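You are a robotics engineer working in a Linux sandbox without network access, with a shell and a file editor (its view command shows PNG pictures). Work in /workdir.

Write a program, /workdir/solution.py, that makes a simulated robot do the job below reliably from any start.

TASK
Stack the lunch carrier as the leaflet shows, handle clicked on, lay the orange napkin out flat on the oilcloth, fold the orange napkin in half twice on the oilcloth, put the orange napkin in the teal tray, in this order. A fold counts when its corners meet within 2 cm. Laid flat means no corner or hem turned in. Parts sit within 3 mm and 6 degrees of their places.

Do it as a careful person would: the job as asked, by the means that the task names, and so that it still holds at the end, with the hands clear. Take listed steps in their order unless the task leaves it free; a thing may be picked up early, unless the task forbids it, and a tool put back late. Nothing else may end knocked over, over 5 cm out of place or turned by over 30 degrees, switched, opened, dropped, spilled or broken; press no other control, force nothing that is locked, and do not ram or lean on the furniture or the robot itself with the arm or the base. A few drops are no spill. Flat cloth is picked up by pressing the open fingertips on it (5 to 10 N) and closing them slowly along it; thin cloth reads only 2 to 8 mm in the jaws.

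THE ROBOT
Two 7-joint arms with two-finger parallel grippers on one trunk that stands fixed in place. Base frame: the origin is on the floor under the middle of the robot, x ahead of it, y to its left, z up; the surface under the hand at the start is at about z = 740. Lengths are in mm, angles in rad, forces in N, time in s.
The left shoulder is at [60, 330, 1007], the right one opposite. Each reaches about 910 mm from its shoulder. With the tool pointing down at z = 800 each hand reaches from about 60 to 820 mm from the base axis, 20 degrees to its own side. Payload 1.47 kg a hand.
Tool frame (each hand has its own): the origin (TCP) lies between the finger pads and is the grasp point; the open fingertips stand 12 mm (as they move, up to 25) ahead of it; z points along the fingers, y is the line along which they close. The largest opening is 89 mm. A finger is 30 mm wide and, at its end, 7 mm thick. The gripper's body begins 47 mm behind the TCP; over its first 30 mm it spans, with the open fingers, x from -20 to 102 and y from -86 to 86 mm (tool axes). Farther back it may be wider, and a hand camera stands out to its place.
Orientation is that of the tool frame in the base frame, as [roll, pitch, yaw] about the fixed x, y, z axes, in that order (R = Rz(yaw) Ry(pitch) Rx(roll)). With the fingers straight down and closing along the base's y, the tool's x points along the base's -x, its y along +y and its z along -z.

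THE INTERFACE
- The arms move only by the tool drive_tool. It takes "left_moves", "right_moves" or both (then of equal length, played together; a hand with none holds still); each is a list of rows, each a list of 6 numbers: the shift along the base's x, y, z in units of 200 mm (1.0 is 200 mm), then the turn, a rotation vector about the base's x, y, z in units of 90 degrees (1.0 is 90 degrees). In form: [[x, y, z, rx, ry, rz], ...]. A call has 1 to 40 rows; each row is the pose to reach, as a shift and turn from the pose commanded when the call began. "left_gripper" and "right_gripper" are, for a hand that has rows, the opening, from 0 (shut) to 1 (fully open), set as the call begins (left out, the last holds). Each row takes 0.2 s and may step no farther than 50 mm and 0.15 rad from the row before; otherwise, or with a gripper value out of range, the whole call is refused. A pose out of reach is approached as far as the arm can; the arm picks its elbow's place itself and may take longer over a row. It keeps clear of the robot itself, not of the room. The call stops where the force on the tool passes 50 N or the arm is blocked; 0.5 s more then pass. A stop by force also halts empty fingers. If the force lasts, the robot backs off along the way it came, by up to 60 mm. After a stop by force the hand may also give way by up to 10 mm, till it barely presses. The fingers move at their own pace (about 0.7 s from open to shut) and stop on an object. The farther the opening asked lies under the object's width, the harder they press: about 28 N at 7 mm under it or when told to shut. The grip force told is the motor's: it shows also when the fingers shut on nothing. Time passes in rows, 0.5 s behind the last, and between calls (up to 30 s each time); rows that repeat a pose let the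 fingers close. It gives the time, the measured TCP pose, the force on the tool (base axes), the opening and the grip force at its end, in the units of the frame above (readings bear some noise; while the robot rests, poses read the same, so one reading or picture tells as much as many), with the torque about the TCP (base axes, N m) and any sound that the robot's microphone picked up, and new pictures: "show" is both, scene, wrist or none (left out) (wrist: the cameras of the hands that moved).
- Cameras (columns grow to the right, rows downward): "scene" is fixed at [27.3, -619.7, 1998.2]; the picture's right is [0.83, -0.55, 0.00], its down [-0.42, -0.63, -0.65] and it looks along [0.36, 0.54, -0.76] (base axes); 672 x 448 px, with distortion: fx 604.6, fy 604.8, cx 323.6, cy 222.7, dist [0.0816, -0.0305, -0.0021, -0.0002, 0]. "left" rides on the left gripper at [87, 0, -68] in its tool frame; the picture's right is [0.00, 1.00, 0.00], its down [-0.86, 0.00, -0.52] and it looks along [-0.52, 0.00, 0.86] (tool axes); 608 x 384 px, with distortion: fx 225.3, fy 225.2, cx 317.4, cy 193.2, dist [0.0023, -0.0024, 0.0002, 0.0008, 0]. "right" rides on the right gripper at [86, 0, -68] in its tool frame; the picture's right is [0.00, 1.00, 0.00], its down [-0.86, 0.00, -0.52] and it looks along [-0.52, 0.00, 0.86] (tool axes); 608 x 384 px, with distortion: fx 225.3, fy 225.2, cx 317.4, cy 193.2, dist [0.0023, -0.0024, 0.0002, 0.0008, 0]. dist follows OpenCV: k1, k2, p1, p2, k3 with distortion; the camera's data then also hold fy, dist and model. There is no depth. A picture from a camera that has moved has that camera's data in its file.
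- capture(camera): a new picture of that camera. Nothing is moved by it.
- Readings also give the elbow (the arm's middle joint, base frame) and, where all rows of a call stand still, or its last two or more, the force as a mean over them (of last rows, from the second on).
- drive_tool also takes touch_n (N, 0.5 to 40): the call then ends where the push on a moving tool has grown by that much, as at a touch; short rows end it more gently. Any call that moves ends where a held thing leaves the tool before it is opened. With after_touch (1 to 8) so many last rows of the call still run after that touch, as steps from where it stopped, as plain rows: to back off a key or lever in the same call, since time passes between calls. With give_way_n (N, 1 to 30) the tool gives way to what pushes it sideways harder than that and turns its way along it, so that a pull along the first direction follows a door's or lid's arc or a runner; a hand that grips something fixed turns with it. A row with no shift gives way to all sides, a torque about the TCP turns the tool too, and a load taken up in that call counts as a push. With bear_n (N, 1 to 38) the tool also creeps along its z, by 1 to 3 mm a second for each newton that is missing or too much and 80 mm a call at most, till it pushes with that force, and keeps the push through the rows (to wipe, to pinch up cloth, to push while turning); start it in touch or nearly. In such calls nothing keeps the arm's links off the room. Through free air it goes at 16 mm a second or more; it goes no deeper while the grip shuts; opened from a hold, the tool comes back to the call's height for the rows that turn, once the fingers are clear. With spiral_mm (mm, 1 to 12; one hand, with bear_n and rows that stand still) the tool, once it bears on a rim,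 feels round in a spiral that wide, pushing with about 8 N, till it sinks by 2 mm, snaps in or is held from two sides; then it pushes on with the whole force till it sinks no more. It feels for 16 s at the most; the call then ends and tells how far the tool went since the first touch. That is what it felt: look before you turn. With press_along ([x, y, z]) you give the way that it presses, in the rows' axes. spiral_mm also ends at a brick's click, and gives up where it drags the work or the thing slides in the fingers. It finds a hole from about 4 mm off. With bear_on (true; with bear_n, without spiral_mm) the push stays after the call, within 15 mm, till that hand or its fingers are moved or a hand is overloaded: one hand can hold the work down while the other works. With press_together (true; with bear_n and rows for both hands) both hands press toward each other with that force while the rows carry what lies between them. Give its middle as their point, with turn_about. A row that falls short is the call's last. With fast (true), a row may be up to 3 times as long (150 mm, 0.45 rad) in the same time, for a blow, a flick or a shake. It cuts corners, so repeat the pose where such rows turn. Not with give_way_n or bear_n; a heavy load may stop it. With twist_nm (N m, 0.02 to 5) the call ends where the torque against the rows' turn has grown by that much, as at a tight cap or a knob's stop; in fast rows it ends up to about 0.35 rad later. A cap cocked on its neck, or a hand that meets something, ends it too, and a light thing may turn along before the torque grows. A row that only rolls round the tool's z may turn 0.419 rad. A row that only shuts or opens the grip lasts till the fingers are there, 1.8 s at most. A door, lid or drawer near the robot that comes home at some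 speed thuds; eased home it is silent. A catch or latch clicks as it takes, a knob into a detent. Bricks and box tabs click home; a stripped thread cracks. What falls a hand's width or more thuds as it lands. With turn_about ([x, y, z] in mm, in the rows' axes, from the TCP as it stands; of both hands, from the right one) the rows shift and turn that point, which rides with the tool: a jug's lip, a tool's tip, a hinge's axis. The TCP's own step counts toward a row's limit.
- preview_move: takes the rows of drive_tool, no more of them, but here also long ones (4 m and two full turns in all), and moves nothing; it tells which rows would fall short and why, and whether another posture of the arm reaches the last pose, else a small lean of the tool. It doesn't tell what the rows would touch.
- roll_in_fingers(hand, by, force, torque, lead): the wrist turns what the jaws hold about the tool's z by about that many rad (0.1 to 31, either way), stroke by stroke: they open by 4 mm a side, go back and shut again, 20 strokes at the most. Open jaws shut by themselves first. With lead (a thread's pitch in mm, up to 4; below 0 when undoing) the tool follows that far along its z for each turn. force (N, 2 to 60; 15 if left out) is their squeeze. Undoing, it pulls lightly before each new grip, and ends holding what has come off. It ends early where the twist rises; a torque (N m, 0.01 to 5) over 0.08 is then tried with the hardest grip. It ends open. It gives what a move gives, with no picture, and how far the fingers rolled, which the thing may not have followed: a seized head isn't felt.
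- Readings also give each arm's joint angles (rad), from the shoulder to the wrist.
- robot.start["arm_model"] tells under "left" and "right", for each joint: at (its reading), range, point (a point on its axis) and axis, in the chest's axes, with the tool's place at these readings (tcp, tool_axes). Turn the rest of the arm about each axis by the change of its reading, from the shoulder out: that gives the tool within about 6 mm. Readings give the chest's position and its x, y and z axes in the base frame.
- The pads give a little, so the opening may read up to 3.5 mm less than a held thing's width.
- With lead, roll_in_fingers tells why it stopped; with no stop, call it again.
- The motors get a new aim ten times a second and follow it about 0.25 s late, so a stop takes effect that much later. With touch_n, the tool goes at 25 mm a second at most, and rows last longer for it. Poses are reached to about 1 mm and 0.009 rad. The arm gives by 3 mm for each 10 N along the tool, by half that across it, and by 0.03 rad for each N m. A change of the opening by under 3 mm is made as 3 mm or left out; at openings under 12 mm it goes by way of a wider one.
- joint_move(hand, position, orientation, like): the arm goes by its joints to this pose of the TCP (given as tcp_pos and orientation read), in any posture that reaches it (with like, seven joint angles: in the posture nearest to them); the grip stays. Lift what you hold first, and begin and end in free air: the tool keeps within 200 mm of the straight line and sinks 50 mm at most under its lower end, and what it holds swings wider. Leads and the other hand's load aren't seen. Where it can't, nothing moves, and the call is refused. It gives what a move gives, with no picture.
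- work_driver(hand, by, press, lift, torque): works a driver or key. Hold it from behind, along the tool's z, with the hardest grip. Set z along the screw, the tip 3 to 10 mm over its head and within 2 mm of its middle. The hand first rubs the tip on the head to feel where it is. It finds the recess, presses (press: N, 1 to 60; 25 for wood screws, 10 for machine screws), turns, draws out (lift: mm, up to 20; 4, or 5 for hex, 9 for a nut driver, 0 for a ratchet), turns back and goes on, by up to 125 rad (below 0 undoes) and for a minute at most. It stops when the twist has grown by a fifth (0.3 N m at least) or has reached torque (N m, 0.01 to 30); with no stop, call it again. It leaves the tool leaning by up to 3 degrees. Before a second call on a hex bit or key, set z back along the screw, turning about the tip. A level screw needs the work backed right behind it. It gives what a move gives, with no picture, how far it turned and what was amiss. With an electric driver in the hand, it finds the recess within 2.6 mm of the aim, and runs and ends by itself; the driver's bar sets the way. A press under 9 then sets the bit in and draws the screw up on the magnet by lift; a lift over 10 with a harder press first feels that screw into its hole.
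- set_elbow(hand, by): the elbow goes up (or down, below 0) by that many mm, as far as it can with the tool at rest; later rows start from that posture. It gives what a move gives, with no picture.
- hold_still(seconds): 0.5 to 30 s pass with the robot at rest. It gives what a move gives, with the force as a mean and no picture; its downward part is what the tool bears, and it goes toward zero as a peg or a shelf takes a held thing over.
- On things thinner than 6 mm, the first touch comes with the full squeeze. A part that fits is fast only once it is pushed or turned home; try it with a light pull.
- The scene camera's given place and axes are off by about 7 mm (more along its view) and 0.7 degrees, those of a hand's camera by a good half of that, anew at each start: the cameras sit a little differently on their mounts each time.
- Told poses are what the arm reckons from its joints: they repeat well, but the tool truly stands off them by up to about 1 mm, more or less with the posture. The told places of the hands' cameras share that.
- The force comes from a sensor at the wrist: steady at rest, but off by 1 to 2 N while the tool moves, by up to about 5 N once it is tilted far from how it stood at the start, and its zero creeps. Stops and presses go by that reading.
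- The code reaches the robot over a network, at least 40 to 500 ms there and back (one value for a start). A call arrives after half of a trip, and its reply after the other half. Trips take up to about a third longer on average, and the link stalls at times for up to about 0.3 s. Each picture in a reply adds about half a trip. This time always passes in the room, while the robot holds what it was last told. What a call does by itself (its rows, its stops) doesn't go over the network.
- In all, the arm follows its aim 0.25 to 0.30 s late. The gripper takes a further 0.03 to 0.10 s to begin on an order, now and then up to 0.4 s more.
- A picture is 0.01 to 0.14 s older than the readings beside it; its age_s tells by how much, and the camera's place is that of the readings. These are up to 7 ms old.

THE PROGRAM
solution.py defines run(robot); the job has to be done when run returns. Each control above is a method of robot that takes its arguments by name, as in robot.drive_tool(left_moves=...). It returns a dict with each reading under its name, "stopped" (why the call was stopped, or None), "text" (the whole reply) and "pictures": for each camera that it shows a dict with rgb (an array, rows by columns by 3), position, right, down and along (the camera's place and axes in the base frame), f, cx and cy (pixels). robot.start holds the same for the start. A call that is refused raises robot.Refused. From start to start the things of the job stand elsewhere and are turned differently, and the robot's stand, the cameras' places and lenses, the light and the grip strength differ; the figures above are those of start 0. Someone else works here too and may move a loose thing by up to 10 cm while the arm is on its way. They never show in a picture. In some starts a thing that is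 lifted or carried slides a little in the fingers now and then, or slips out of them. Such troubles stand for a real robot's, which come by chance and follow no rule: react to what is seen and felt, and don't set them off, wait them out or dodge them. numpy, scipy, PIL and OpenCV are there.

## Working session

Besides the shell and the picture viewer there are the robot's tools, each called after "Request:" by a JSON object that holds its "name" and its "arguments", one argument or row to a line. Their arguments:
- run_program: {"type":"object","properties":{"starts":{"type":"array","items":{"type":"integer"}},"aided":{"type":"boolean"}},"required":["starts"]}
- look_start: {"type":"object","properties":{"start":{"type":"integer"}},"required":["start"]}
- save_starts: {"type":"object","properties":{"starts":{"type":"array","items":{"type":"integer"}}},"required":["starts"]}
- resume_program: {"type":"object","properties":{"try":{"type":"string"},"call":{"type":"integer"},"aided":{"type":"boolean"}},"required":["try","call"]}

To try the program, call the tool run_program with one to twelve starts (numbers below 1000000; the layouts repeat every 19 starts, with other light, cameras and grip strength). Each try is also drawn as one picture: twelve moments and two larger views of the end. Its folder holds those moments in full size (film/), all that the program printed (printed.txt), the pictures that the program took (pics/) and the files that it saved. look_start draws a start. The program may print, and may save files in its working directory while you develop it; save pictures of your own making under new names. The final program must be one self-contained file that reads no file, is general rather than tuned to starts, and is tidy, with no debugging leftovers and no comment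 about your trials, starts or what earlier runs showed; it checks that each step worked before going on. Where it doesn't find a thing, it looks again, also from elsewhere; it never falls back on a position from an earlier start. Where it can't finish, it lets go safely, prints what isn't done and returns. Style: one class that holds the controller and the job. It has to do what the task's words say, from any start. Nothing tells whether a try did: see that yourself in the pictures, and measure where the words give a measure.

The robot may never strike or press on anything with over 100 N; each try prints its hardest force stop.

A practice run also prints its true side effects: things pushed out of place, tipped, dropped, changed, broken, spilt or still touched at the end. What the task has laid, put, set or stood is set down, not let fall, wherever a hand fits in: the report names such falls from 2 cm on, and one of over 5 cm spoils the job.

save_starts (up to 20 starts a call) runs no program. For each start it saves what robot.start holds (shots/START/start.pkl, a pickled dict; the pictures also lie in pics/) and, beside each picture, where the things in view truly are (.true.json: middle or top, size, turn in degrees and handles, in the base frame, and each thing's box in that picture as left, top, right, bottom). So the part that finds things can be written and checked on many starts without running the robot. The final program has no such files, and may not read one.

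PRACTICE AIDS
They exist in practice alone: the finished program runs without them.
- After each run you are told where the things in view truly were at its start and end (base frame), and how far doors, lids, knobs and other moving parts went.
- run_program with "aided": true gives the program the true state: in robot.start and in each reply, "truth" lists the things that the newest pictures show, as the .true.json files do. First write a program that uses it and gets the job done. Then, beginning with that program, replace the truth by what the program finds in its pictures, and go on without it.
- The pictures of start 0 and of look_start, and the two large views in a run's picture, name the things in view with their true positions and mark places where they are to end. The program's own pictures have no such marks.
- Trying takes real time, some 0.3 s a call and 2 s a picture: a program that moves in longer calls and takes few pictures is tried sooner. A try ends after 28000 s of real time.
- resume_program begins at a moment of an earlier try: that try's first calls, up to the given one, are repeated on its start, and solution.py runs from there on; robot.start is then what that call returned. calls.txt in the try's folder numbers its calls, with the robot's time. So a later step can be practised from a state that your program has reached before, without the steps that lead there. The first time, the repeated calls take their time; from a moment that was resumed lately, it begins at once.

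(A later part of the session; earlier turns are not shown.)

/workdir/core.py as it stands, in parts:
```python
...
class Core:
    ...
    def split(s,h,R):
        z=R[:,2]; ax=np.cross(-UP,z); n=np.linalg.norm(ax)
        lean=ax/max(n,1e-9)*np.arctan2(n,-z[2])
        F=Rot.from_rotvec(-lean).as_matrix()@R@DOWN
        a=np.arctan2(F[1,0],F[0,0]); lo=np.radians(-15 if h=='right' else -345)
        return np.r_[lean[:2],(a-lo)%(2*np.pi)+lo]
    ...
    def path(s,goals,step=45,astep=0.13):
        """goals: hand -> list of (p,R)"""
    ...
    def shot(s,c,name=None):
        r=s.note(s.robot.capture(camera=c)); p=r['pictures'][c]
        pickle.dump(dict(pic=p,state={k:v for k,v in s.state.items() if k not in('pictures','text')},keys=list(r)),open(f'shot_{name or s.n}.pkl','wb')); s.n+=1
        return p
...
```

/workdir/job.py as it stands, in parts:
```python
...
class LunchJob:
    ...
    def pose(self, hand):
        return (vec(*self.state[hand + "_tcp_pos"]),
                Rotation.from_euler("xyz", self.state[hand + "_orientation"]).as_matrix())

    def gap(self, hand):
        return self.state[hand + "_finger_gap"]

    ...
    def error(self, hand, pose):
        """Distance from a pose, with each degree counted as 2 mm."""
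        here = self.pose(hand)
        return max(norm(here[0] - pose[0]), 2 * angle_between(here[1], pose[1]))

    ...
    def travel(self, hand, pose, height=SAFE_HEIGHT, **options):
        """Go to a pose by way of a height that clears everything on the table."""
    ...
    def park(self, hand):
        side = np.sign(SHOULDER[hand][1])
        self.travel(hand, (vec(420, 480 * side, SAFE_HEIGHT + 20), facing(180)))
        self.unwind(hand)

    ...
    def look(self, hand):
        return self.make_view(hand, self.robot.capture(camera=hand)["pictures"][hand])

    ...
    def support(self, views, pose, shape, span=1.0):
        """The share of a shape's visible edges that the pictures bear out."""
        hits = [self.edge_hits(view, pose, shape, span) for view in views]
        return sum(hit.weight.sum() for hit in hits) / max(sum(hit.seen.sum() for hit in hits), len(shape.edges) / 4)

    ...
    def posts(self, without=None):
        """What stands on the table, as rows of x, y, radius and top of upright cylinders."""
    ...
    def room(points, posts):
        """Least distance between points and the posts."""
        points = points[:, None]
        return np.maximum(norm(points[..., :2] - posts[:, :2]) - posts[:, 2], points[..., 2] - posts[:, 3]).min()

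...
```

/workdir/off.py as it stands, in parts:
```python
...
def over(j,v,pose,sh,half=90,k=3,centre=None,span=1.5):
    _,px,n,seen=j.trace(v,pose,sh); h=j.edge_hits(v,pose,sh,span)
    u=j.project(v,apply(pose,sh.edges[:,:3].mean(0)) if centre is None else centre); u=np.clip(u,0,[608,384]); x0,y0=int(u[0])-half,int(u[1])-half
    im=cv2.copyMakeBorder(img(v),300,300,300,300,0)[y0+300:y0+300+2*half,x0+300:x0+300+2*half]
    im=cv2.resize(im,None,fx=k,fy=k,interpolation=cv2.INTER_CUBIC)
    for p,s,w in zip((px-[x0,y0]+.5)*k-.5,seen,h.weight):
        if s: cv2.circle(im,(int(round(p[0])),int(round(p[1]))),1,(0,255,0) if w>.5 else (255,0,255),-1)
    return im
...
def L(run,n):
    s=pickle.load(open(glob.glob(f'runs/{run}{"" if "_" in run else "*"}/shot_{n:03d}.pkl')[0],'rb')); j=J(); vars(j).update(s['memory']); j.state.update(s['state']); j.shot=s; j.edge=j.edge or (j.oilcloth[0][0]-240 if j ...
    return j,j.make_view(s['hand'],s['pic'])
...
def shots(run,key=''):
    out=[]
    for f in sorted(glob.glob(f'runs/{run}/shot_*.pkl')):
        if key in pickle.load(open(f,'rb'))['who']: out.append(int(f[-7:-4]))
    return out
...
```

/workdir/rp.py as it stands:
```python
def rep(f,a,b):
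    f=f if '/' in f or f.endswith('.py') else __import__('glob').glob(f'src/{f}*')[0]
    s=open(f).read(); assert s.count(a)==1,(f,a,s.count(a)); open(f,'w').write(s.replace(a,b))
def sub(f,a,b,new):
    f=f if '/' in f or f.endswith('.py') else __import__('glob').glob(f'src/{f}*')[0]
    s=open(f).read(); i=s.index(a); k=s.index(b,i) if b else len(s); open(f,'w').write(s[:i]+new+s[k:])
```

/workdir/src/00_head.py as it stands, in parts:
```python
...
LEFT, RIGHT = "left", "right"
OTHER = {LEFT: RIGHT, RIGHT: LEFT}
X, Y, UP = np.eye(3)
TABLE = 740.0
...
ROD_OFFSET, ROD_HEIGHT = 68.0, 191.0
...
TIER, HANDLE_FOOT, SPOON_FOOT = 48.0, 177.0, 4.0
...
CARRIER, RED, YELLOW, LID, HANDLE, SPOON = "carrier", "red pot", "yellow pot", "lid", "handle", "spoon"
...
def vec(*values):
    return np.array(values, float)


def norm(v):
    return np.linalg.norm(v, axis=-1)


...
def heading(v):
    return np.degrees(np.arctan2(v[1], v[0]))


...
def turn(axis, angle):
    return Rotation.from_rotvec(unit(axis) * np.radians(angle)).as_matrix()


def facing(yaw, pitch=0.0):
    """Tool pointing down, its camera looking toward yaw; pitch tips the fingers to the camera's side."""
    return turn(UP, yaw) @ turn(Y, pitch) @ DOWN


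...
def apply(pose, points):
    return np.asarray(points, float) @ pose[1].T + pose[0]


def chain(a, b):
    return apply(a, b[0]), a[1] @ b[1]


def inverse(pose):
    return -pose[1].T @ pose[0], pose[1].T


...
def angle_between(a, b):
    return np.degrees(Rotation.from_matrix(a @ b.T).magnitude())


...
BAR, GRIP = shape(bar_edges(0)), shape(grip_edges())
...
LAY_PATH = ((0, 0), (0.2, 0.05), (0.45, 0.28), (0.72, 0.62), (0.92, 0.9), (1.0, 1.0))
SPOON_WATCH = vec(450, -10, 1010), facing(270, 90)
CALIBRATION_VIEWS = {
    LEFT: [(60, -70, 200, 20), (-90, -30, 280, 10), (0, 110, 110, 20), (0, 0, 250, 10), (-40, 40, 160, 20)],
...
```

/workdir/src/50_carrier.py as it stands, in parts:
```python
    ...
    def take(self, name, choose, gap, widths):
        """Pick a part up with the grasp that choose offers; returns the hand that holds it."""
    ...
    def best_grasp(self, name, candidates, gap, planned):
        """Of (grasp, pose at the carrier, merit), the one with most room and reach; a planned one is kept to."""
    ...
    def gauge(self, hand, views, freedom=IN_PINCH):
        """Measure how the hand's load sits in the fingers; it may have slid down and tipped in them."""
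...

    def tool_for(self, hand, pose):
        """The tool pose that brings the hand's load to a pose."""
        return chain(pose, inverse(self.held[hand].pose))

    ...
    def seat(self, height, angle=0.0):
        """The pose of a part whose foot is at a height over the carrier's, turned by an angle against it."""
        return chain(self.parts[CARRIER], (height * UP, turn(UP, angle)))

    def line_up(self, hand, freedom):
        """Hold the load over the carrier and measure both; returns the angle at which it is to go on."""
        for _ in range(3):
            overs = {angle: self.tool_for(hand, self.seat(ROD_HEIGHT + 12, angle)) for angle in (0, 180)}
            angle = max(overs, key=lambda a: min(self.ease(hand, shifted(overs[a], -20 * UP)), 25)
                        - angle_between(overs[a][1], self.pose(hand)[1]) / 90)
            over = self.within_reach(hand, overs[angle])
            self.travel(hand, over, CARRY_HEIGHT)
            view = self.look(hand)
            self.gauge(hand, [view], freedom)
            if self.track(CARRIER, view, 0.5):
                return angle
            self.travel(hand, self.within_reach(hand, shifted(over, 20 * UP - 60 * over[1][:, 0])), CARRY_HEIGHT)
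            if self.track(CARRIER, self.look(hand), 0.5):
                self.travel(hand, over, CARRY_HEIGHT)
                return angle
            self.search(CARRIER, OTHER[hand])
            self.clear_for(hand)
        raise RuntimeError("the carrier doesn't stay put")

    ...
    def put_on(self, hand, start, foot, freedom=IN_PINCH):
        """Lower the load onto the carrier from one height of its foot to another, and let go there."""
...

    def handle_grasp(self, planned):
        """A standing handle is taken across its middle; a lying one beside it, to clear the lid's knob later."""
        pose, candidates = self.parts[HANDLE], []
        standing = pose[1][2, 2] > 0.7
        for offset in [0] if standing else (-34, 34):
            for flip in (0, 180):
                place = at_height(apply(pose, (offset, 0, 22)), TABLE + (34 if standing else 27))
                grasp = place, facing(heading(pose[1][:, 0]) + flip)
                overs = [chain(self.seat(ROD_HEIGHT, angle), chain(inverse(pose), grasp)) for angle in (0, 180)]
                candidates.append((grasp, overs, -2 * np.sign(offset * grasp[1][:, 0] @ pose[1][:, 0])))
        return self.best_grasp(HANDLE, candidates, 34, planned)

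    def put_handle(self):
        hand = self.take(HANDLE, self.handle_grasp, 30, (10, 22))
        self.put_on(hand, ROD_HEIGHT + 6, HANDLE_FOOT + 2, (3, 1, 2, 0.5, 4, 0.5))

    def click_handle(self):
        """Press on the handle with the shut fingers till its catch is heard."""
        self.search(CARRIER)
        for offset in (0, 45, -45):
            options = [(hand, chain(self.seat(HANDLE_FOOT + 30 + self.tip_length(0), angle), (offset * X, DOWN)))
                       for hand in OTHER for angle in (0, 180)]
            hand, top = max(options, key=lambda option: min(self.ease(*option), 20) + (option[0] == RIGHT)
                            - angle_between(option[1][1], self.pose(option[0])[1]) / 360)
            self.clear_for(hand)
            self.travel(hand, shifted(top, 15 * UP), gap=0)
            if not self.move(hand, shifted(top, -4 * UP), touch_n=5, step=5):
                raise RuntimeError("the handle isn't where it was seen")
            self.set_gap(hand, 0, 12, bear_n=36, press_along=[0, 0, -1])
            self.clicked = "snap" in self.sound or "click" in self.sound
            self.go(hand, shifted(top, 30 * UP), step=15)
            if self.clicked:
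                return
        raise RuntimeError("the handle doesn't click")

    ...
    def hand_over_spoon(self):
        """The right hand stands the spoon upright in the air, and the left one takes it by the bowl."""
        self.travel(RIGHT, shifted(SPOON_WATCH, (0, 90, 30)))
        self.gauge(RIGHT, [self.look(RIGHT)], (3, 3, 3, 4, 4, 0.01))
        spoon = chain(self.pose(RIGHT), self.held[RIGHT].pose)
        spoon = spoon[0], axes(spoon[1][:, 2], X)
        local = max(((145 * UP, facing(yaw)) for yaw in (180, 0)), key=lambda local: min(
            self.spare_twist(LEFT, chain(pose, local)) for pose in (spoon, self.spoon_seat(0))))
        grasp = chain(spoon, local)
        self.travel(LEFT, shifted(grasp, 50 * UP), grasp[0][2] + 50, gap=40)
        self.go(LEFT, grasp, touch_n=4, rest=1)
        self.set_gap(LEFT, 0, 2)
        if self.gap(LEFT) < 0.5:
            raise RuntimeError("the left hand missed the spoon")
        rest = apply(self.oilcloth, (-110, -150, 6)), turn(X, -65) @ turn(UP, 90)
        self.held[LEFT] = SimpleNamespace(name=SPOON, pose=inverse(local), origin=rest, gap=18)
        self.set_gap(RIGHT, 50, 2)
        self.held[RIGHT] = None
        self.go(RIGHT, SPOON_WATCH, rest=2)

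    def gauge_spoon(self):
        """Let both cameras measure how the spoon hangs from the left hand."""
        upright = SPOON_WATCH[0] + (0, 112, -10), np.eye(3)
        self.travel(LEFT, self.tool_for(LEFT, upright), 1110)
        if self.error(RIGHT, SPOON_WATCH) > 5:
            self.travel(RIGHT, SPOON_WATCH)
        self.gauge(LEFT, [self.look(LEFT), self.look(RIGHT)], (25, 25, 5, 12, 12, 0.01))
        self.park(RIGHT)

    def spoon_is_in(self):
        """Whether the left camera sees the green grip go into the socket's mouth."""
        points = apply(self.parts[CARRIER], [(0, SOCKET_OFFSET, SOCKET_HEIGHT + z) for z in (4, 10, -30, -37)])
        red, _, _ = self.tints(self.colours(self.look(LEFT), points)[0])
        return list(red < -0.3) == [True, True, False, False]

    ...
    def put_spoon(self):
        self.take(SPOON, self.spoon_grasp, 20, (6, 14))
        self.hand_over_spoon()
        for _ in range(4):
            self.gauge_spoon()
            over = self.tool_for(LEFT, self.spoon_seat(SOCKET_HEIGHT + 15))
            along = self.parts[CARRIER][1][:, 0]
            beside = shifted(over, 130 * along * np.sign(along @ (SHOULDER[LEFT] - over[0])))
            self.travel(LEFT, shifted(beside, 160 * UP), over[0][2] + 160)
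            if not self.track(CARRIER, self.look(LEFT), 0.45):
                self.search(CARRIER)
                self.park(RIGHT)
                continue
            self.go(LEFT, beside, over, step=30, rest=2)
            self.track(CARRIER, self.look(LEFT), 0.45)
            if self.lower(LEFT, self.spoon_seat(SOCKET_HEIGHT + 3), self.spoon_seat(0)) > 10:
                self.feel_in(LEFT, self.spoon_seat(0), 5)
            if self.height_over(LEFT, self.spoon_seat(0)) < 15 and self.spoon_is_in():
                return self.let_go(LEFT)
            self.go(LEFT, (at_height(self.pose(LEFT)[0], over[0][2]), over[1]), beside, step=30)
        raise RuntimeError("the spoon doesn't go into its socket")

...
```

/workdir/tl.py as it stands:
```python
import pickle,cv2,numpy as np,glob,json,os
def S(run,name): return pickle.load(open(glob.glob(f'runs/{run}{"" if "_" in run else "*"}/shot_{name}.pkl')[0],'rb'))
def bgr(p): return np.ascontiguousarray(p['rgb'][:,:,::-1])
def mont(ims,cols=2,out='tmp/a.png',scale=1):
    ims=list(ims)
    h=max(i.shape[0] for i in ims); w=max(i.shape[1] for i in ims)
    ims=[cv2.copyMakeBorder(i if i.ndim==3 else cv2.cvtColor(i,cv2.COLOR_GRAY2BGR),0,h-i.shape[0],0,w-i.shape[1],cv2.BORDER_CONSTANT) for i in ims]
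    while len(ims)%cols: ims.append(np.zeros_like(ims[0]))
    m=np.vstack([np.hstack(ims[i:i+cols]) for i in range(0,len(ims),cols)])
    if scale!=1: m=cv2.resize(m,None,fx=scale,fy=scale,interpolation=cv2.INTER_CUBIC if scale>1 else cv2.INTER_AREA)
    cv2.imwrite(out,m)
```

View /workdir/start0/pics/000_scene.png

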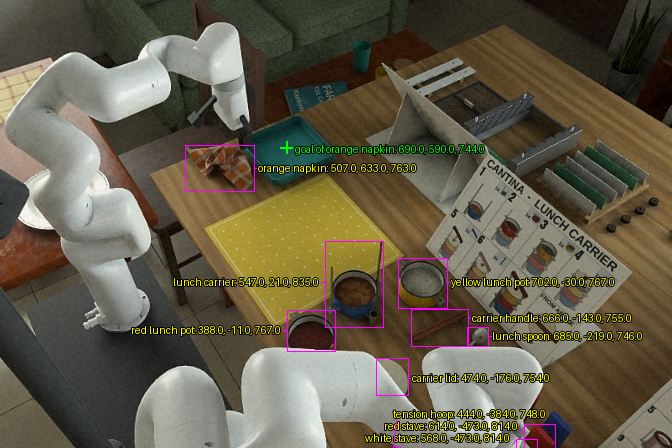

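```bash
cd /workdir && ls; ls shots | head -30; ls runs | tail -30; python - <<'E'
import json,glob
for s in sorted(glob.glob('shots/*'),key=lambda s:int(s.split('/')[1])):
    f=glob.glob(s+'/**/*scene*.true.json',recursive=True)
    if not f: continue
    d=json.load(open(f[0])); d=d if isinstance(d,list) else d.get('things',d)
    T={t['name']:t for t in d}
    h=T.get('carrier handle'); c=T.get('lunch carrier')
    print(s, {k:h[k] for k in h if k not in('box','name')} if h else None, c and c['centre'])
E
```

```text
bak
build.py
cal0.py
cal1.py
cal2.py
core.py
dev.py
e1.py
exp.py
exp_base.py
fk.py
geo.py
job.py
lg
lib0.py
meas.py
off.py
pics
rp.py
runs
shots
solution.py
src
start0
sub.py
t1.py
t10.py
t11.py
t12.py
t13.py
t14.py
t15.py
t16.py
t17.py
t18.py
t19.py
t2.py
t20.py
t21.py
t22.py
t23.py
t24.py
t25.py
t3.py
t4.py
t5.py
t6.py
t7.py
t8.py
t9.py
tl.py
tmp
x_c2.py
x_c3.py
x_c4.py
x_c5.py
x_c6.py
x_c7.py
x_c8.py
x_c9.py
x_d1.py
x_d2.py
x_f2.py
x_full.py
x_par.py
x_tr.py
0
1
10
11
12
13
14
15
16
17
18
2
3
4
5
6
7
8
9
057_start41
058_start41
059_start41
060_start41
061_start41
062_start41
063_start41
064_start41
065_start41
066_start41
067_start50
067_start51
067_start52
067_start53
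067_start54
067_start55
067_start56
067_start57
067_start58
067_start59
067_start64
067_start65
068_start59
069_start59
070_start59
071_start59
072_start59
073_start59
074_start59
075_start59
shots/0 {'centre': [666.0, -143.0, 755.0], 'size': [154.0, 18.0, 30.0], 'yaw': -5.0, 'tilt': 0, 'foot_top_z': [740.0, 770.0]} [547.0, 21.0, 835.0]
shots/1 {'centre': [658.0, -104.0, 755.0], 'size': [154.0, 18.0, 30.0], 'yaw': -3.0, 'tilt': 0, 'foot_top_z': [740.0, 770.0]} [545.0, 29.0, 835.0]
shots/2 {'centre': [698.0, -118.0, 755.0], 'size': [154.0, 18.0, 30.0], 'yaw': 1.0, 'tilt': 0, 'foot_top_z': [740.0, 770.0]} [544.0, 35.0, 835.0]
shots/3 {'centre': [678.0, -116.0, 755.0], 'size': [154.0, 18.0, 30.0], 'yaw': 4.0, 'tilt': 0, 'foot_top_z': [740.0, 770.0]} [553.0, 26.0, 835.0]
shots/4 {'centre': [659.0, -102.0, 755.0], 'size': [154.0, 18.0, 30.0], 'yaw': 8.0, 'tilt': 0, 'foot_top_z': [740.0, 770.0]} [547.0, 31.0, 835.0]
shots/5 {'centre': [673.0, -96.0, 755.0], 'size': [154.0, 18.0, 30.0], 'yaw': -2.0, 'tilt': 0, 'foot_top_z': [740.0, 770.0]} [548.0, 20.0, 835.0]
shots/6 {'centre': [663.0, -146.0, 755.0], 'size': [154.0, 18.0, 30.0], 'yaw': 8.0, 'tilt': 0, 'foot_top_z': [740.0, 770.0]} [548.0, -13.0, 835.0]
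shots/7 {'centre': [668.0, -197.0, 755.0], 'size': [154.0, 18.0, 30.0], 'yaw': -8.0, 'tilt': 0, 'foot_top_z': [740.0, 770.0]} [548.0, -80.0, 835.0]
shots/8 {'centre': [741.0, -201.0, 755.0], 'size': [154.0, 18.0, 30.0], 'yaw': 4.0, 'tilt': 0, 'foot_top_z': [740.0, 770.0]} [598.0, -80.0, 835.0]
shots/9 {'centre': [638.0, -110.0, 749.0], 'size': [154.0, 18.0, 30.0], 'yaw': 2.0, 'tilt': 90, 'foot_top_z': [740.0, 758.0]} [548.0, 49.0, 835.0]
shots/10 {'centre': [681.0, -115.0, 755.0], 'size': [154.0, 18.0, 30.0], 'yaw': -2.0, 'tilt': 0, 'foot_top_z': [740.0, 770.0]} [556.0, 26.0, 835.0]
shots/11 {'centre': [645.0, -206.0, 755.0], 'size': [154.0, 18.0, 30.0], 'yaw': -12.0, 'tilt': 0, 'foot_top_z': [740.0, 770.0]} [548.0, -38.0, 835.0]
shots/12 {'centre': [621.0, -107.0, 749.0], 'size': [154.0, 18.0, 30.0], 'yaw': -9.0, 'tilt': 90, 'foot_top_z': [740.0, 758.0]} [551.0, 23.0, 835.0]
shots/13 {'centre': [658.0, -164.0, 749.0], 'size': [154.0, 18.0, 30.0], 'yaw': -175.0, 'tilt': 90, 'foot_top_z': [740.0, 758.0]} [549.0, 4.0, 835.0]
shots/14 {'centre': [619.0, -108.0, 749.0], 'size': [154.0, 18.0, 30.0], 'yaw': -4.0, 'tilt': 90, 'foot_top_z': [740.0, 758.0]} [544.0, 36.0, 835.0]
shots/15 {'centre': [646.0, -196.0, 755.0], 'size': [154.0, 18.0, 30.0], 'yaw': -3.0, 'tilt': 0, 'foot_top_z': [740.0, 770.0]} [548.0, -80.0, 835.0]
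shots/16 {'centre': [681.0, -189.0, 755.0], 'size': [154.0, 18.0, 30.0], 'yaw': -4.0, 'tilt': 0, 'foot_top_z': [740.0, 770.0]} [555.0, -4.0, 835.0]
shots/17 {'centre': [630.0, -146.0, 749.0], 'size': [154.0, 18.0, 30.0], 'yaw': 175.0, 'tilt': 90, 'foot_top_z': [740.0, 758.0]} [548.0, -30.0, 835.0]
shots/18 {'centre': [676.0, -97.0, 755.0], 'size': [154.0, 18.0, 30.0], 'yaw': 2.0, 'tilt': 0, 'foot_top_z': [740.0, 770.0]} [553.0, 35.0, 835.0]
```

```bash
cd /workdir && python - <<'E'
import json,glob
for s in sorted(glob.glob('shots/*'),key=lambda s:int(s.split('/')[1])):
    f=glob.glob(s+'/**/*scene*.true.json',recursive=True)
    d=json.load(open(f[0])); d=d if isinstance(d,list) else d.get('things',d)
    T={t['name']:t for t in d}
    print(s[6:], *[f"{n.split()[-1] if 'pot' not in n else n[:3]} {T[n]['centre'][0]:.0f},{T[n]['centre'][1]:.0f},{T[n]['yaw']:.0f}" for n in ('lunch carrier','red lunch pot','yellow lunch pot','carrier lid','lunch spoon') if n in T])
E
cat > t26.py <<'E'
from off import *
ims=[]
for run in ('067_start59','067_start53','067_start50','067_start55'):
  ns=shots(run,'line_up'); ns=[n for n in ns if (lambda j,v: j.held[v.hand] and j.held[v.hand].name==HANDLE)(*L(run,n))][:1]+shots(run,'put_spoon')[-3:-2]+shots(run,'click_handle')[:1]
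  print(run,ns)
  for n in ns:
    j,v=L(run,n); ims.append(bgr(j.shot['pic']))
mont(ims,3)
E
python t26.py
```

```text
0 carrier 547,21,-1 red 388,-11,-90 yel 702,-30,-90 lid 474,-176,-88 spoon 685,-219,101
1 carrier 545,29,-93 red 378,47,-92 yel 700,17,-92 lid 470,-132,-90 spoon 680,-181,93
2 carrier 544,35,-94 red 380,101,-84 yel 699,37,-87 lid 480,-124,-91 spoon 637,-163,90
3 carrier 553,26,-94 red 391,54,-91 yel 702,20,-90 lid 470,-132,-90 spoon 637,-163,90
4 carrier 547,31,-96 red 376,29,-92 yel 702,20,-90 lid 470,-132,-90 spoon 673,-181,102
5 carrier 548,20,-90 red 392,101,-98 yel 695,65,-90 lid 470,-132,-90 spoon 659,-163,90
6 carrier 548,-13,-88 red 391,-13,-91 yel 700,-21,-85 lid 385,-178,-93 spoon 677,-214,94
7 carrier 548,-80,-90 red 391,-10,99 yel 702,-80,-90 lid 469,-231,-90 spoon 638,-263,90
8 carrier 598,-80,-90 red 438,-41,-100 yel 746,-82,-87 lid 520,-232,-90 spoon 756,-267,91
9 carrier 548,49,-85 red 372,70,-89 yel 702,20,-90 lid 461,-113,-85 spoon 637,-163,90
10 carrier 556,26,-88 red 402,69,-87 yel 702,20,-90 lid 396,-104,-73 spoon 614,-163,90
11 carrier 548,-38,-93 red 373,-11,96 yel 702,-75,-89 lid 393,-210,-178 spoon 638,-263,90
12 carrier 551,23,91 red 391,30,-99 yel 702,20,-90 lid 470,-132,-90 spoon 699,-185,99
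13 carrier 549,4,-94 red 385,-23,-93 yel 701,-44,-90 lid 470,-182,-90 spoon 637,-213,90
14 carrier 544,36,-88 red 371,106,73 yel 700,39,-86 lid 470,-132,-90 spoon 683,-166,89
15 carrier 548,-80,-90 red 359,-23,-129 yel 696,-57,-90 lid 470,-232,-90 spoon 692,-247,87
16 carrier 555,-4,92 red 381,-71,-93 yel 702,-80,-90 lid 482,-228,-93 spoon 655,-247,93
17 carrier 548,-30,-90 red 389,-2,-97 yel 697,-9,-89 lid 470,-182,-90 spoon 637,-213,90
18 carrier 553,35,-86 red 384,33,97 yel 702,20,-90 lid 470,-132,-90 spoon 687,-188,90
067_start59 [24, 39]
067_start53 [30, 38]
067_start50 [30]
067_start55 [24]
```

View /workdir/tmp/a.png

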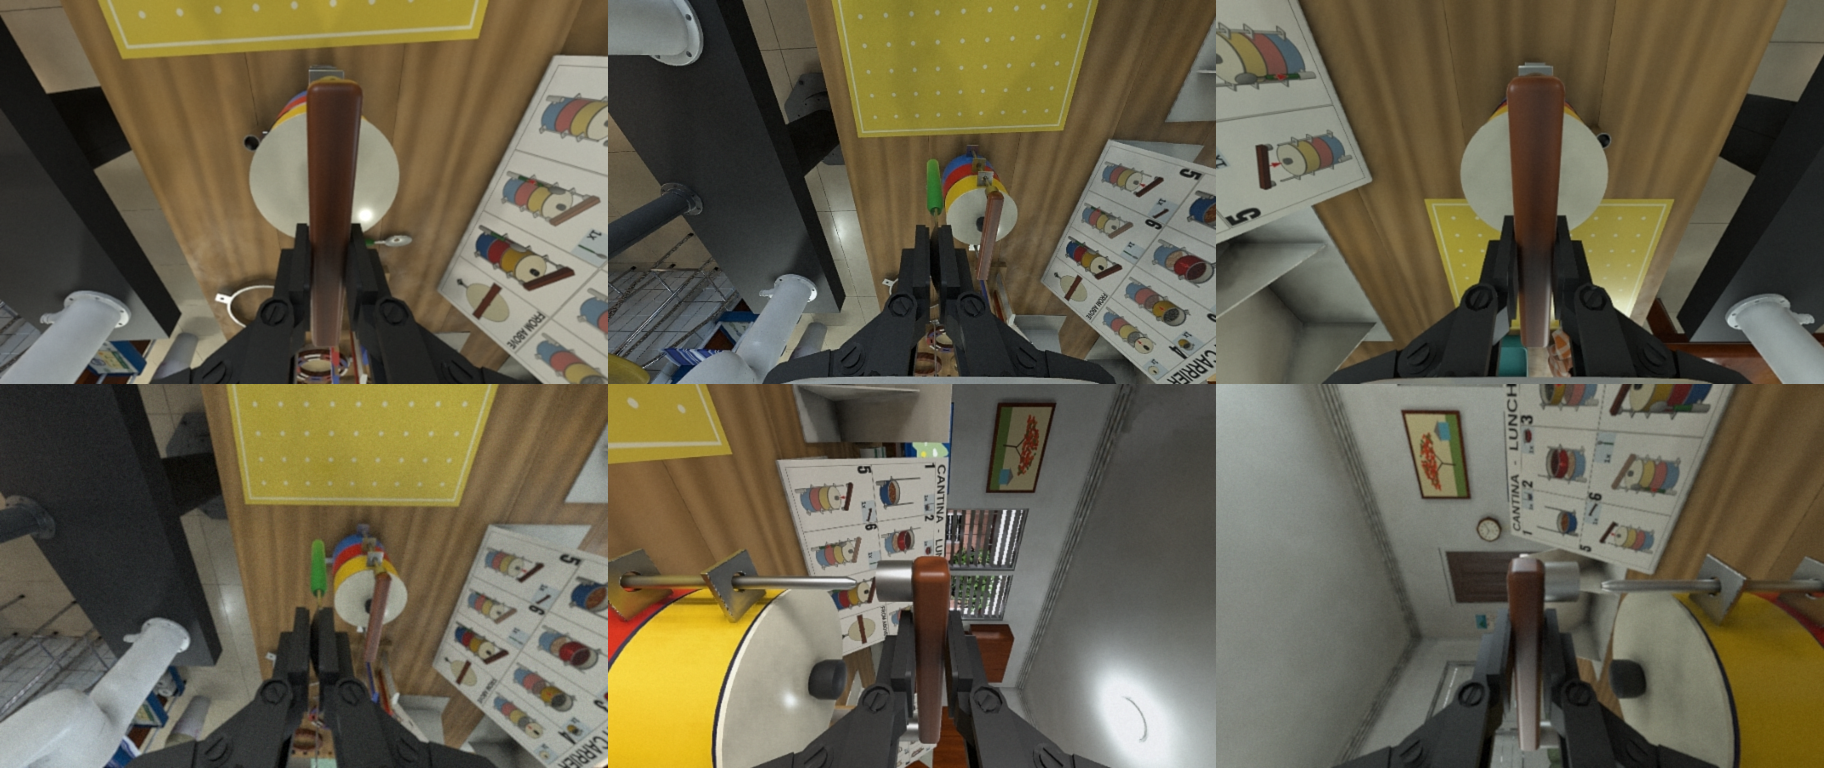

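```bash
cd /workdir && cat > t26.py <<'E'
from off import *
ims=[]
for run,n in (('067_start59',24),('067_start50',30),('067_start55',24)):
    j,v=L(run,n); h=j.held[v.hand]; p0=chain(j.pose(v.hand),h.pose)
    t={t['name']:t for t in j.shot.get('truth') or []}.get('carrier handle'); print(t and (t['centre'],t['yaw'],t['tilt']), apply(p0,15*UP), heading(p0[1][:,0]), j.support([v],p0,BAR,1.5), j.pose(v.hand), j.gap(v.hand))
    im=over(j,v,p0,BAR,half=170,k=3,centre=j.pose(v.hand)[0]); ims.append(im[:,300:720])
mont(ims,3)
E
python t26.py; ./lg 067_start55 165 205 | head -50
```

```text
([560.0, 37.0, 954.0], 87.0, 1) [560.58  36.39 957.84] 87.20968396428532 0.9130434782608695 (array([560.1,  35.8, 976.6]), array([[ 0.05,  1.  ,  0.01],
       [ 1.  , -0.05, -0.  ],
       [-0.  ,  0.01, -1.  ]])) 18.1
([535.0, 24.0, 957.0], 92.0, 0) [531.56  22.4  958.18] 90.01179742054492 0.25 (array([513.6,  56.1, 964.6]), array([[ 0.,  0.,  1.],
       [ 1.,  0., -0.],
       [-0.,  1., -0.]])) 15.9
([566.0, -32.0, 957.0], 90.0, 1) [564.78 -31.49 957.39] -90.01374346375451 0.25916082 (array([547. , -65.3, 964.3]), array([[-0.  , -0.01,  1.  ],
       [-1.  , -0.01, -0.  ],
       [ 0.01, -1.  , -0.01]])) 16.0
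[165] put_on/lower r 2 [563.8 -31. 953.9] F [-0.5 -0.4 -0.3] gap 22.1
[167] put_on/lower r 4 [564.4 -30.7 938.3] F [0.2 -0.3 -0.6] gap 22.1
[169] put_on/lower r 3 [564.7 -30.9 922.3] F [-0.1 0. 0. ] gap 22.1 {'touch_n': 4} STOP the force on the tool changed by as much as was asked; the
[171] let_go/set_gap r 2 [564.7 -30.9 922.3] F [0. -0.3 0.2] gap 43.7
[173] put_on/let_go r 3 [563.9 -31.3 982.2] F [0.2 0. -0.5] gap 43.7
[178] look_at/travel r 18 [523.5 -29.9 1039.8] F [0.1 0.2 -0.1] gap 0.0
[178] LOOK 021 right glance/<genexpr>/look_at
[178] spot carrier True [565.4 -31.1 740. ] 90.0 [0. -0. 1.]
[181] look_at/travel r 5 [589.7 -100.2 1040. ] F [0.2 -0.2 -0.2] gap 0.0
[181] LOOK 022 right glance/<genexpr>/look_at
[181] spot handle True [629.2 -159.9 749. ] -4.9 [0.1 1. 0. ]
[185] take/travel r 9 [664.4 -140.9 876.6] F [0.3 0.3 0.2] gap 30.0
[185] LOOK 023 right attempt/put_handle/take
[185] track handle True [628.6 -159.5 749. ] -5.2 support 0.77 seen 64/80
[185] spot carrier False
[188] put_handle/take r 5 [664.1 -140.3 796.4] F [0.1 0.1 0.1] gap 30.0
[190] put_handle/take r 2 [664.3 -140.8 766.8] F [0.2 0.3 -0.3] gap 30.0 {'touch_n': 6}
[192] take/set_gap r 2 [664.3 -140.9 766.8] F [0.3 -0.2 0.4] gap 16.0
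[193] put_handle/take r 2 [663.9 -140.8 781.7] F [0.2 -0.5 -0.4] gap 16.0
[202] line_up/travel r 34 [547. -65.3 964.3] F [0.4 0.6 -1.4] gap 16.0
[202] LOOK 024 right put_handle/put_on/line_up
[202] gauge handle [0. 0. 0.] [0. 0. 0.] support 0.33
[202] TROUBLE the handle isn't in the fingers as it should be
```

View /workdir/tmp/a.png

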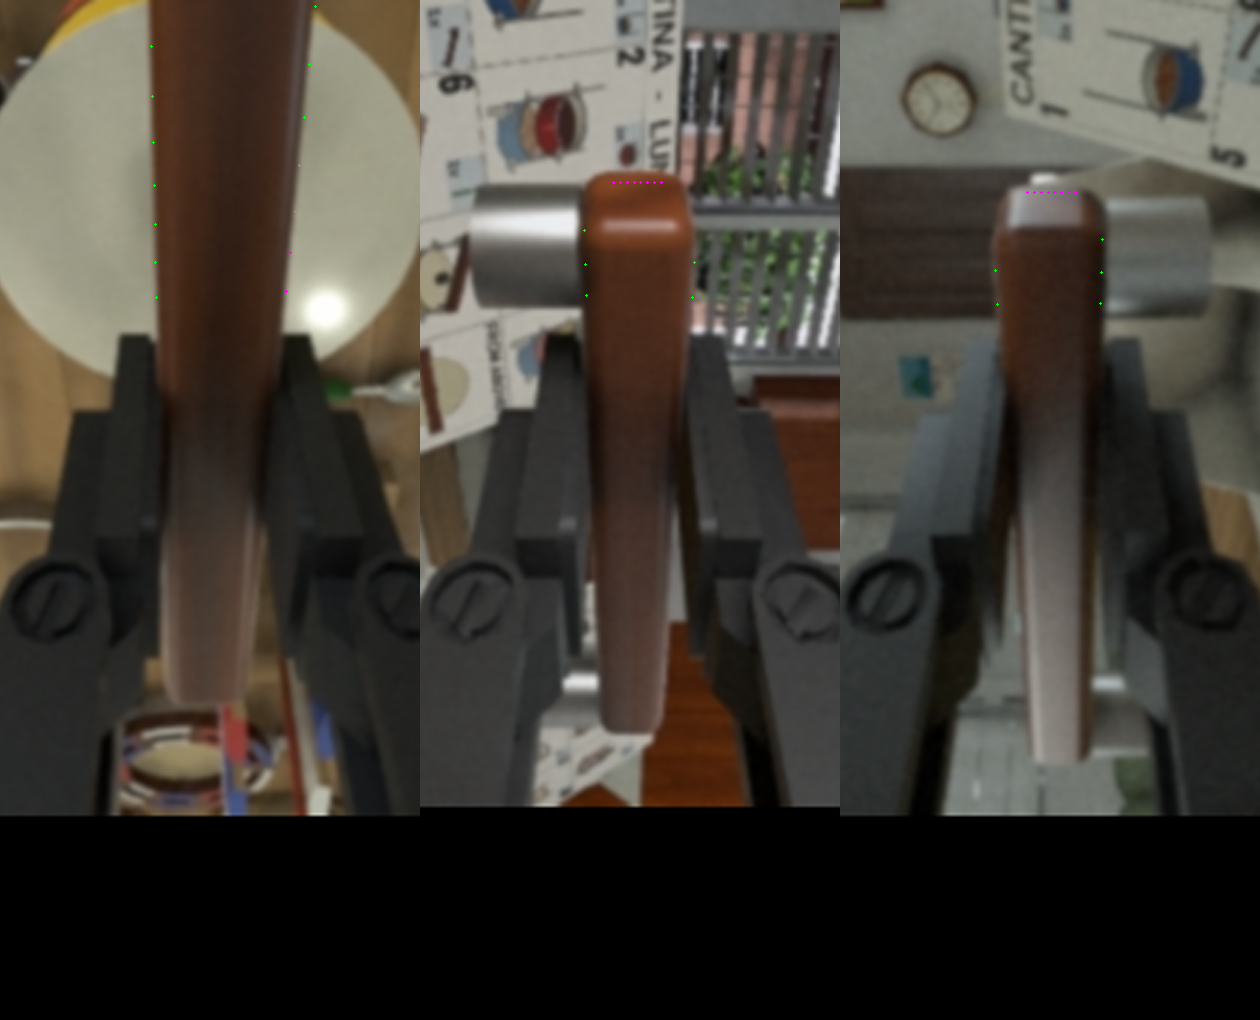

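```bash
cd /workdir && grep -H " gauge " runs/0[1-7]*/log.txt | sed -e 's/  */ /g' -e 's/\[ /[/g' | python -c "
import sys,re
for l in sys.stdin:
    m=re.findall(r'\[([-\d\. ]+)\]',l)
    try: a=[float(x) for x in m[1].split()]; b=[float(x) for x in m[2].split()]
    except Exception: continue
    if 'spoon' not in l and (max(map(abs,a))>3.5 or max(map(abs,b))>3.5): print(l.strip()[5:140])
"; grep -c " gauge " runs/0[1-7]*/log.txt | awk -F: '{s+=$2} END{print s}'; sed -n 20,75p src/70_handling.py
```

```text
013_start12/log.txt:[122] gauge yellow pot [-0.4 -1.7 -5.6] [-0.2 0.4 3.3] support 0.99
041_start37/log.txt:[67] gauge red pot [0.2 0.5 -5.5] [1.1 -0.1 -0.3] support 0.95
048_start38/log.txt:[110] gauge yellow pot [-0.1 0.8 -6.5] [0.9 0.1 -1.7] support 0.97
048_start42/log.txt:[177] gauge handle [-3.6 -0.2 -1.4] [-0. 3.1 0. ] support 1.00
048_start45/log.txt:[132] gauge yellow pot [-3.8 0.1 -8.4] [1.2 4.8 0.6] support 0.71
048_start45/log.txt:[191] gauge yellow pot [-2.3 4.7 1.2] [3.1 3.1 -1.5] support 0.63
048_start45/log.txt:[203] gauge yellow pot [3.8 0.5 -6.8] [1.3 -4.5 0.3] support 0.93
067_start50/log.txt:[110] gauge yellow pot [-0.2 -0.5 -4.1] [0.2 0.4 2.9] support 0.95
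067_start50/log.txt:[237] gauge handle [0.6 -10.5 -0. ] [0.1 0.3 6.8] support 0.75
067_start51/log.txt:[160] gauge handle [-1.2 11.1 0.5] [0. -0.1 6.8] support 0.98
067_start52/log.txt:[101] gauge yellow pot [-0.4 1.6 -7.6] [0.9 0.5 0.6] support 0.98
067_start55/log.txt:[443] gauge handle [-10. 6.8 -0.4] [0. 0.2 -0.1] support 0.73
067_start58/log.txt:[163] gauge handle [-0.9 0.4 -1.3] [0. 4. 0.] support 0.98
067_start59/log.txt:[64] gauge red pot [-0.1 -0.9 -8.1] [0.8 -0.6 1.5] support 0.93
257
        return np.vstack([pose[0] - np.outer((150, 200, TOOL_LENGTH), pose[1][:, 2]),
                          wrist + np.outer(range(0, 300, 40), forearm), wrist + bulge + np.outer((0, 45, 90, 130), forearm)])

    def misses_posts(self, hand, pose, gap, posts, margin):
        near = posts[(norm(posts[:, :2] - pose[0][:2]) < 260) & (posts[:, 3] > pose[0][2] - 60)]
        return (self.room(self.links(hand, pose), posts) > 46 + margin
                and (not len(near) or self.clearance(pose, gap, near) > margin))

    def is_clear(self, hand, pose, gap, posts):
        """Whether an arm can take a pose, and then stays off the posts, and its camera off the table."""
        return (self.spare_reach(hand, pose) > 8 and self.spare_twist(hand, pose) > 14 and self.wrist(hand, pose)[0] > 190
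                and apply(pose, (103, 0, -47))[2] > TABLE + 22 and self.misses_posts(hand, pose, gap, posts, 9))

    def is_safe(self, plan, posts):
        """Whether the arms can follow a whole plan, and stay off the posts all the way."""
        approach = self.raised(plan.pinch, HOVERS)
        retreat = self.raised(plan.landing[-1], HOVERS[::-1])
        carry, opening = plan.lift + plan.lay + plan.landing, plan.grips[LEFT].opening
        legs = [(approach, opening), (carry, 0), (plan.lift[-1:] + plan.shortcut[:1], 0),
                (retreat, 4 + (opening if plan.back else SLACK_GAP))]
        return (all(self.misses_posts(hand, pose, gap, posts, 5) for steps, gap in legs for a, b in zip(steps, steps[1:])
                    for hand in a for pose in poses_between(a[hand], b[hand]))
                and self.can_follow(self.by_hand(approach + carry)))

    @staticmethod
    def by_hand(steps):
        return {hand: [step[hand] for step in steps] for hand in steps[0]}

    def are_apart(self, left, right, gap):
        """Whether the two arms stay off each other at these poses."""
        if norm(self.links(LEFT, left, 1)[:, None] - self.links(RIGHT, right)).min() < 130:
            return False
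        boxes, points = self.hand_model(gap)
        own = np.vstack([apply(chain(inverse(a), b), points) for a, b in ((left, right), (right, left))])[:, None]
        return norm(own - np.clip(own, boxes.min(-1), boxes.max(-1))).min() > 20

    @staticmethod
    def tilt(pose):
        """The way that a tool's top leans, as long as the sine of the lean."""
        return at_height(-pose[1][:, 2], 0)

    def stance(self, hand, aim, posts, wish=0, other=None):
        """The pose for an aim whose tilt is nearest to a wished one; None if there is none.

        An aim has a point for the fingertips, the camera's yaw, the place along the fingertips' edge that holds the
        cloth (None: their lowest), and a slide if the fingers are to open or close on the table there.
        """
        rubbing = aim.slide is not None
        sides = aim.yaw + np.arange(0, 360, 180 if rubbing else 30)
        tilts = [0 * X] + [np.sin(np.radians(lean)) * toward(side) for lean in range(5, 46, 5) for side in sides]
        gap, upright = (aim.opening + 6) * rubbing, aim.roll @ facing(aim.yaw)
        for tilt in sorted(tilts, key=lambda tilt: norm(tilt - wish)):
            rotation = turn(np.cross(UP, tilt), np.degrees(np.arcsin(norm(tilt)))) @ upright
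            edge = self.low_edge(rotation) if aim.edge is None else aim.edge
            pose = (aim.point - at_height(edge * rotation[:, 0], -FINGER_HALF_WIDTH * abs(rotation[2, 0]))
                    - self.tip_length(0) * rotation[:, 2], rotation)
```

```bash
cd /workdir && python - <<'E'
from rp import *
rep('00','SPOON_WATCH = vec(450, -10, 1010), facing(270, 90)\n','''# Where a hand looks sideways at what the other one holds.
WATCH = {LEFT: (vec(450, 10, 1010), facing(90, 90)), RIGHT: (vec(450, -10, 1010), facing(270, 90))}
''')
rep('50','''    def tool_for(self, hand, pose):''','''    def show(self, hand, pose, freedom):
        """Bring the hand to a pose before the other one, and let both cameras measure its load."""
        watcher = OTHER[hand]
        self.travel(hand, pose, pose[0][2] - 10)
        if self.error(watcher, WATCH[watcher]) > 5:
            self.travel(watcher, WATCH[watcher], gap=0)
        self.gauge(hand, [self.look(hand), self.look(watcher)], freedom)
        self.park(watcher)

    def tool_for(self, hand, pose):''')
rep('50','''        """Hold the load over the carrier and measure both; returns the angle at which it is to go on."""
        for _ in range(3):
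''','''        """Hold the load over the carrier and measure both; returns the angle at which it is to go on.

        The hand's own camera sees the handle only end on, so that part is shown to the other hand first.
        """
        end_on = self.held[hand].name == HANDLE
        if end_on:
            self.show(hand, (apply(WATCH[OTHER[hand]], (20, 0, 112)), facing(180)), freedom)
        for _ in range(3):
''')
rep('50','''            self.gauge(hand, [view], freedom)
            if self.track''','''            if not end_on:
                self.gauge(hand, [view], freedom)
            if self.track''')
sub('50','    def handle_grasp','    def click_handle','''    def handle_grasp(self, planned):
        """A pinch across the bar, best upright and in its middle; a lying handle's has to clear the lid's knob later."""
        pose, candidates = self.parts[HANDLE], []
        standing = pose[1][2, 2] > 0.7
        for offset, flip, lean in product((0, -22, 22, -44, 44) if standing else (-34, 34), (0, 180), (0, -12, 12, -24, 24)):
            rotation = turn(pose[1][:, 0], lean) @ facing(heading(pose[1][:, 0]) + flip)
            grasp = apply(pose, (offset, 0, 22)) - (12 if standing else 18) * rotation[:, 2], rotation
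            overs = [chain(self.seat(ROD_HEIGHT, angle), chain(inverse(pose), grasp)) for angle in (0, 180)]
            if overs[0][1][2, 2] < 0.1:
                candidates.append((grasp, overs, -abs(lean) / 2 - abs(offset) / 10 - 2 * np.sign(offset) * (1 - flip / 90)))
        return self.best_grasp(HANDLE, candidates, 34, planned)

    def put_handle(self):
        hand = self.take(HANDLE, self.handle_grasp, 30, (10, 24))
        self.put_on(hand, ROD_HEIGHT + 6, HANDLE_FOOT + 2, (4, 4, 4, 0.3, 5, 5))

''')
s=open('src/50_carrier.py').read().replace('SPOON_WATCH','WATCH[RIGHT]'); open('src/50_carrier.py','w').write(s)
sub('50','    def gauge_spoon','    def spoon_is_in','')
rep('50','            self.gauge_spoon()\n','            self.show(LEFT, self.tool_for(LEFT, (WATCH[RIGHT][0] + (0, 112, -10), np.eye(3))), (25, 25, 5, 12, 12, 0.01))\n')
E
grep -n "planned" src/50_carrier.py; python - <<'E'
import sys; sys.path.insert(0,'/workdir')
import os; os.chdir('/workdir')
from off import *
for f in (0,180): print(f, facing(f)[:,0], -2*np.sign(34*facing(f)[:,0]@X), -2*np.sign(34)*(1-f/90))
E
```

```text
45:            hand, planned = choose(None)
47:            above = self.within_reach(hand, shifted(planned, 110 * UP))
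55:            grasp = choose((hand, planned))[1]
56:            if norm(grasp[0] - planned[0]) < 12 and angle_between(grasp[1], planned[1]) < 10:
72:    def best_grasp(self, name, candidates, gap, planned):
73:        """Of (grasp, pose at the carrier, merit), the one with most room and reach; a planned one is kept to."""
77:            for hand in planned[:1] if planned else OTHER:
81:                if planned:
82:                    bonus -= angle_between(grasp[1], planned[1][1]) / 2
85:        if margin < -1 and not planned:
199:    def pot_grasp(self, name, planned):
207:        return self.best_grasp(name, candidates, POT_GAP, planned)
210:        hand = self.take(name, lambda planned: self.pot_grasp(name, planned), POT_GAP, (0.5, 10))
213:    def lid_grasp(self, planned):
217:        return self.best_grasp(LID, candidates, 44, planned)
225:    def handle_grasp(self, planned):
235:        return self.best_grasp(HANDLE, candidates, 34, planned)
260:    def spoon_grasp(self, planned):
0 [-1.  0.  0.] 2.0 -2.0
180 [ 1. -0.  0.] -2.0 2.0
```

```bash
cd /workdir && python - <<'E'
from rp import *
rep('50','-abs(lean) / 2 - abs(offset) / 10 - 2 * np.sign(offset) * (1 - flip / 90))','-abs(lean) / 2 - abs(offset) / 10)')
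rep('50','(12 if standing else 18) * rotation','(12 if standing else 18 + abs(lean) / 4) * rotation')
rep('50','''                    bonus -= angle_between(grasp[1], planned[1][1]) / 2
                options.append((margin + bonus, margin, hand, grasp))
        _, margin, hand, grasp = max(options, key=lambda option: option[0])
''','''                    bonus -= angle_between(grasp[1], planned[1][1]) / 2 + norm(grasp[0] - planned[1][0]) / 8
                options.append((margin + bonus + 30 * min(margin, 0), margin, hand, grasp))
        _, margin, hand, grasp = max(options, key=lambda option: option[0])
''')
E
cat > t27.py <<'E'
from off import *
j,v=L('067_start52',shots('067_start52','put_handle')[0])
print(j.parts[CARRIER][0],j.parts[HANDLE][0],j.stack)
C=j.parts[CARRIER]; H=j.parts[HANDLE]
for roll in (0,90):
  print('roll',roll)
  for y in range(-40,-140,-12):
    row=''
    for x in range(540,720,20):
        R=turn(UP,0)@turn(X,roll); p=vec(x,y,TABLE+(22 if not roll else 9))-22*R[:,2],R
        pts=apply(p,np.array([(a,0,22) for a in range(-70,71,10)])); pts[:,2]=745
        if j.room(pts,j.posts())<9: row+='     #    '; continue
        j.parts[HANDLE]=p
        try: h,g=j.handle_grasp(None); row+=' %s%+3d/%+3d '%(h[0],round(apply(inverse(p),g[0])[0]),round(np.degrees(np.arcsin(-g[1][1,2]))))
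        except RuntimeError: row+='     X    '
    print(y,row)
E
python t27.py
```

```text
[561.42  37.57 740.01] [619.55 -94.92 748.97] ['carrier', 'red pot', 'yellow pot', 'lid']
roll 0
-40      #         #         #         #         #         #     r+22/ +0  r +0/ +0  r +0/ +0 
-52      #         #         #         #         #         #     r+22/ +0  r +0/ +0  r +0/ +0 
-64  r-44/-12  r-44/-24  r+44/-24  r+44/-12  r+44/ +0  r+22/ +0  r +0/ +0  r +0/ +0  r +0/ +0 
-76  r-44/ +0  r-44/-24  r+44/-24  r+44/ +0  r+22/ +0  r +0/ +0  r +0/ +0  r +0/ +0  r +0/ +0 
-88  r-44/ +0  r-44/-12  r+44/-12  r+44/ +0  r+22/ +0  r +0/ +0  r +0/ +0  r +0/ +0  r +0/ +0 
-100  r-44/ +0  r +0/-12  r+22/-12  r+44/ +0  r+22/ +0  r +0/ +0  r +0/ +0  r +0/ +0  r +0/ +0 
-112  r-22/ +0  r-44/ +0  r+22/ +0  r +0/ +0  r +0/ +0  r +0/ +0  r +0/ +0  r +0/ +0  r +0/ +0 
-124  r +0/ +0  r +0/ +0  r +0/ +0  r +0/ +0  r +0/ +0  r +0/ +0  r +0/ +0  r +0/ +0  r +0/ +0 
-136  r +0/ +0  r +0/ +0  r +0/ +0  r +0/ +0  r +0/ +0  r +0/ +0  r +0/ +0  r +0/ +0  r +0/ +0 
roll 90
-40      #         #         #         #         #         #     r+34/ +0  r+34/ +0  r-34/ +0 
-52      #         #         #         #         #         #     r+34/ +0  r+34/ +0  r-34/ +0 
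-64  r-34/-24  r-34/-24  r+34/-24  r+34/-12  r+34/ +0  r+34/ +0  r+34/ +0  r+34/ +0  r-34/ +0 
-76  r-34/-24  r-34/-24  r+34/-24  r+34/ +0  r+34/ +0  r+34/ +0  r+34/ +0  r-34/ +0  r-34/ +0 
-88  r-34/-12  r-34/-12  r+34/-12  r+34/ +0  r+34/ +0  r+34/ +0  r+34/ +0  r-34/ +0  r-34/ +0 
-100  r-34/-12  r-34/-12  r+34/-12  r+34/ +0  r+34/ +0  r+34/ +0  r+34/ +0  r-34/ +0  r-34/ +0 
-112  r-34/ +0  r-34/ +0  r+34/ +0  r+34/ +0  r+34/ +0  r+34/ +0  r-34/ +0  r-34/ +0  r-34/ +0 
-124  r-34/ +0  r-34/ +0  r-34/ +0  r-34/ +0  r-34/ +0  r-34/ +0  r-34/ +0  r-34/ +0  r-34/ +0 
-136  r-34/ +0  r-34/ +0  r-34/ +0  r-34/ +0  r-34/ +0  r-34/ +0  r-34/ +0  r-34/ +0  r-34/ +0 
```

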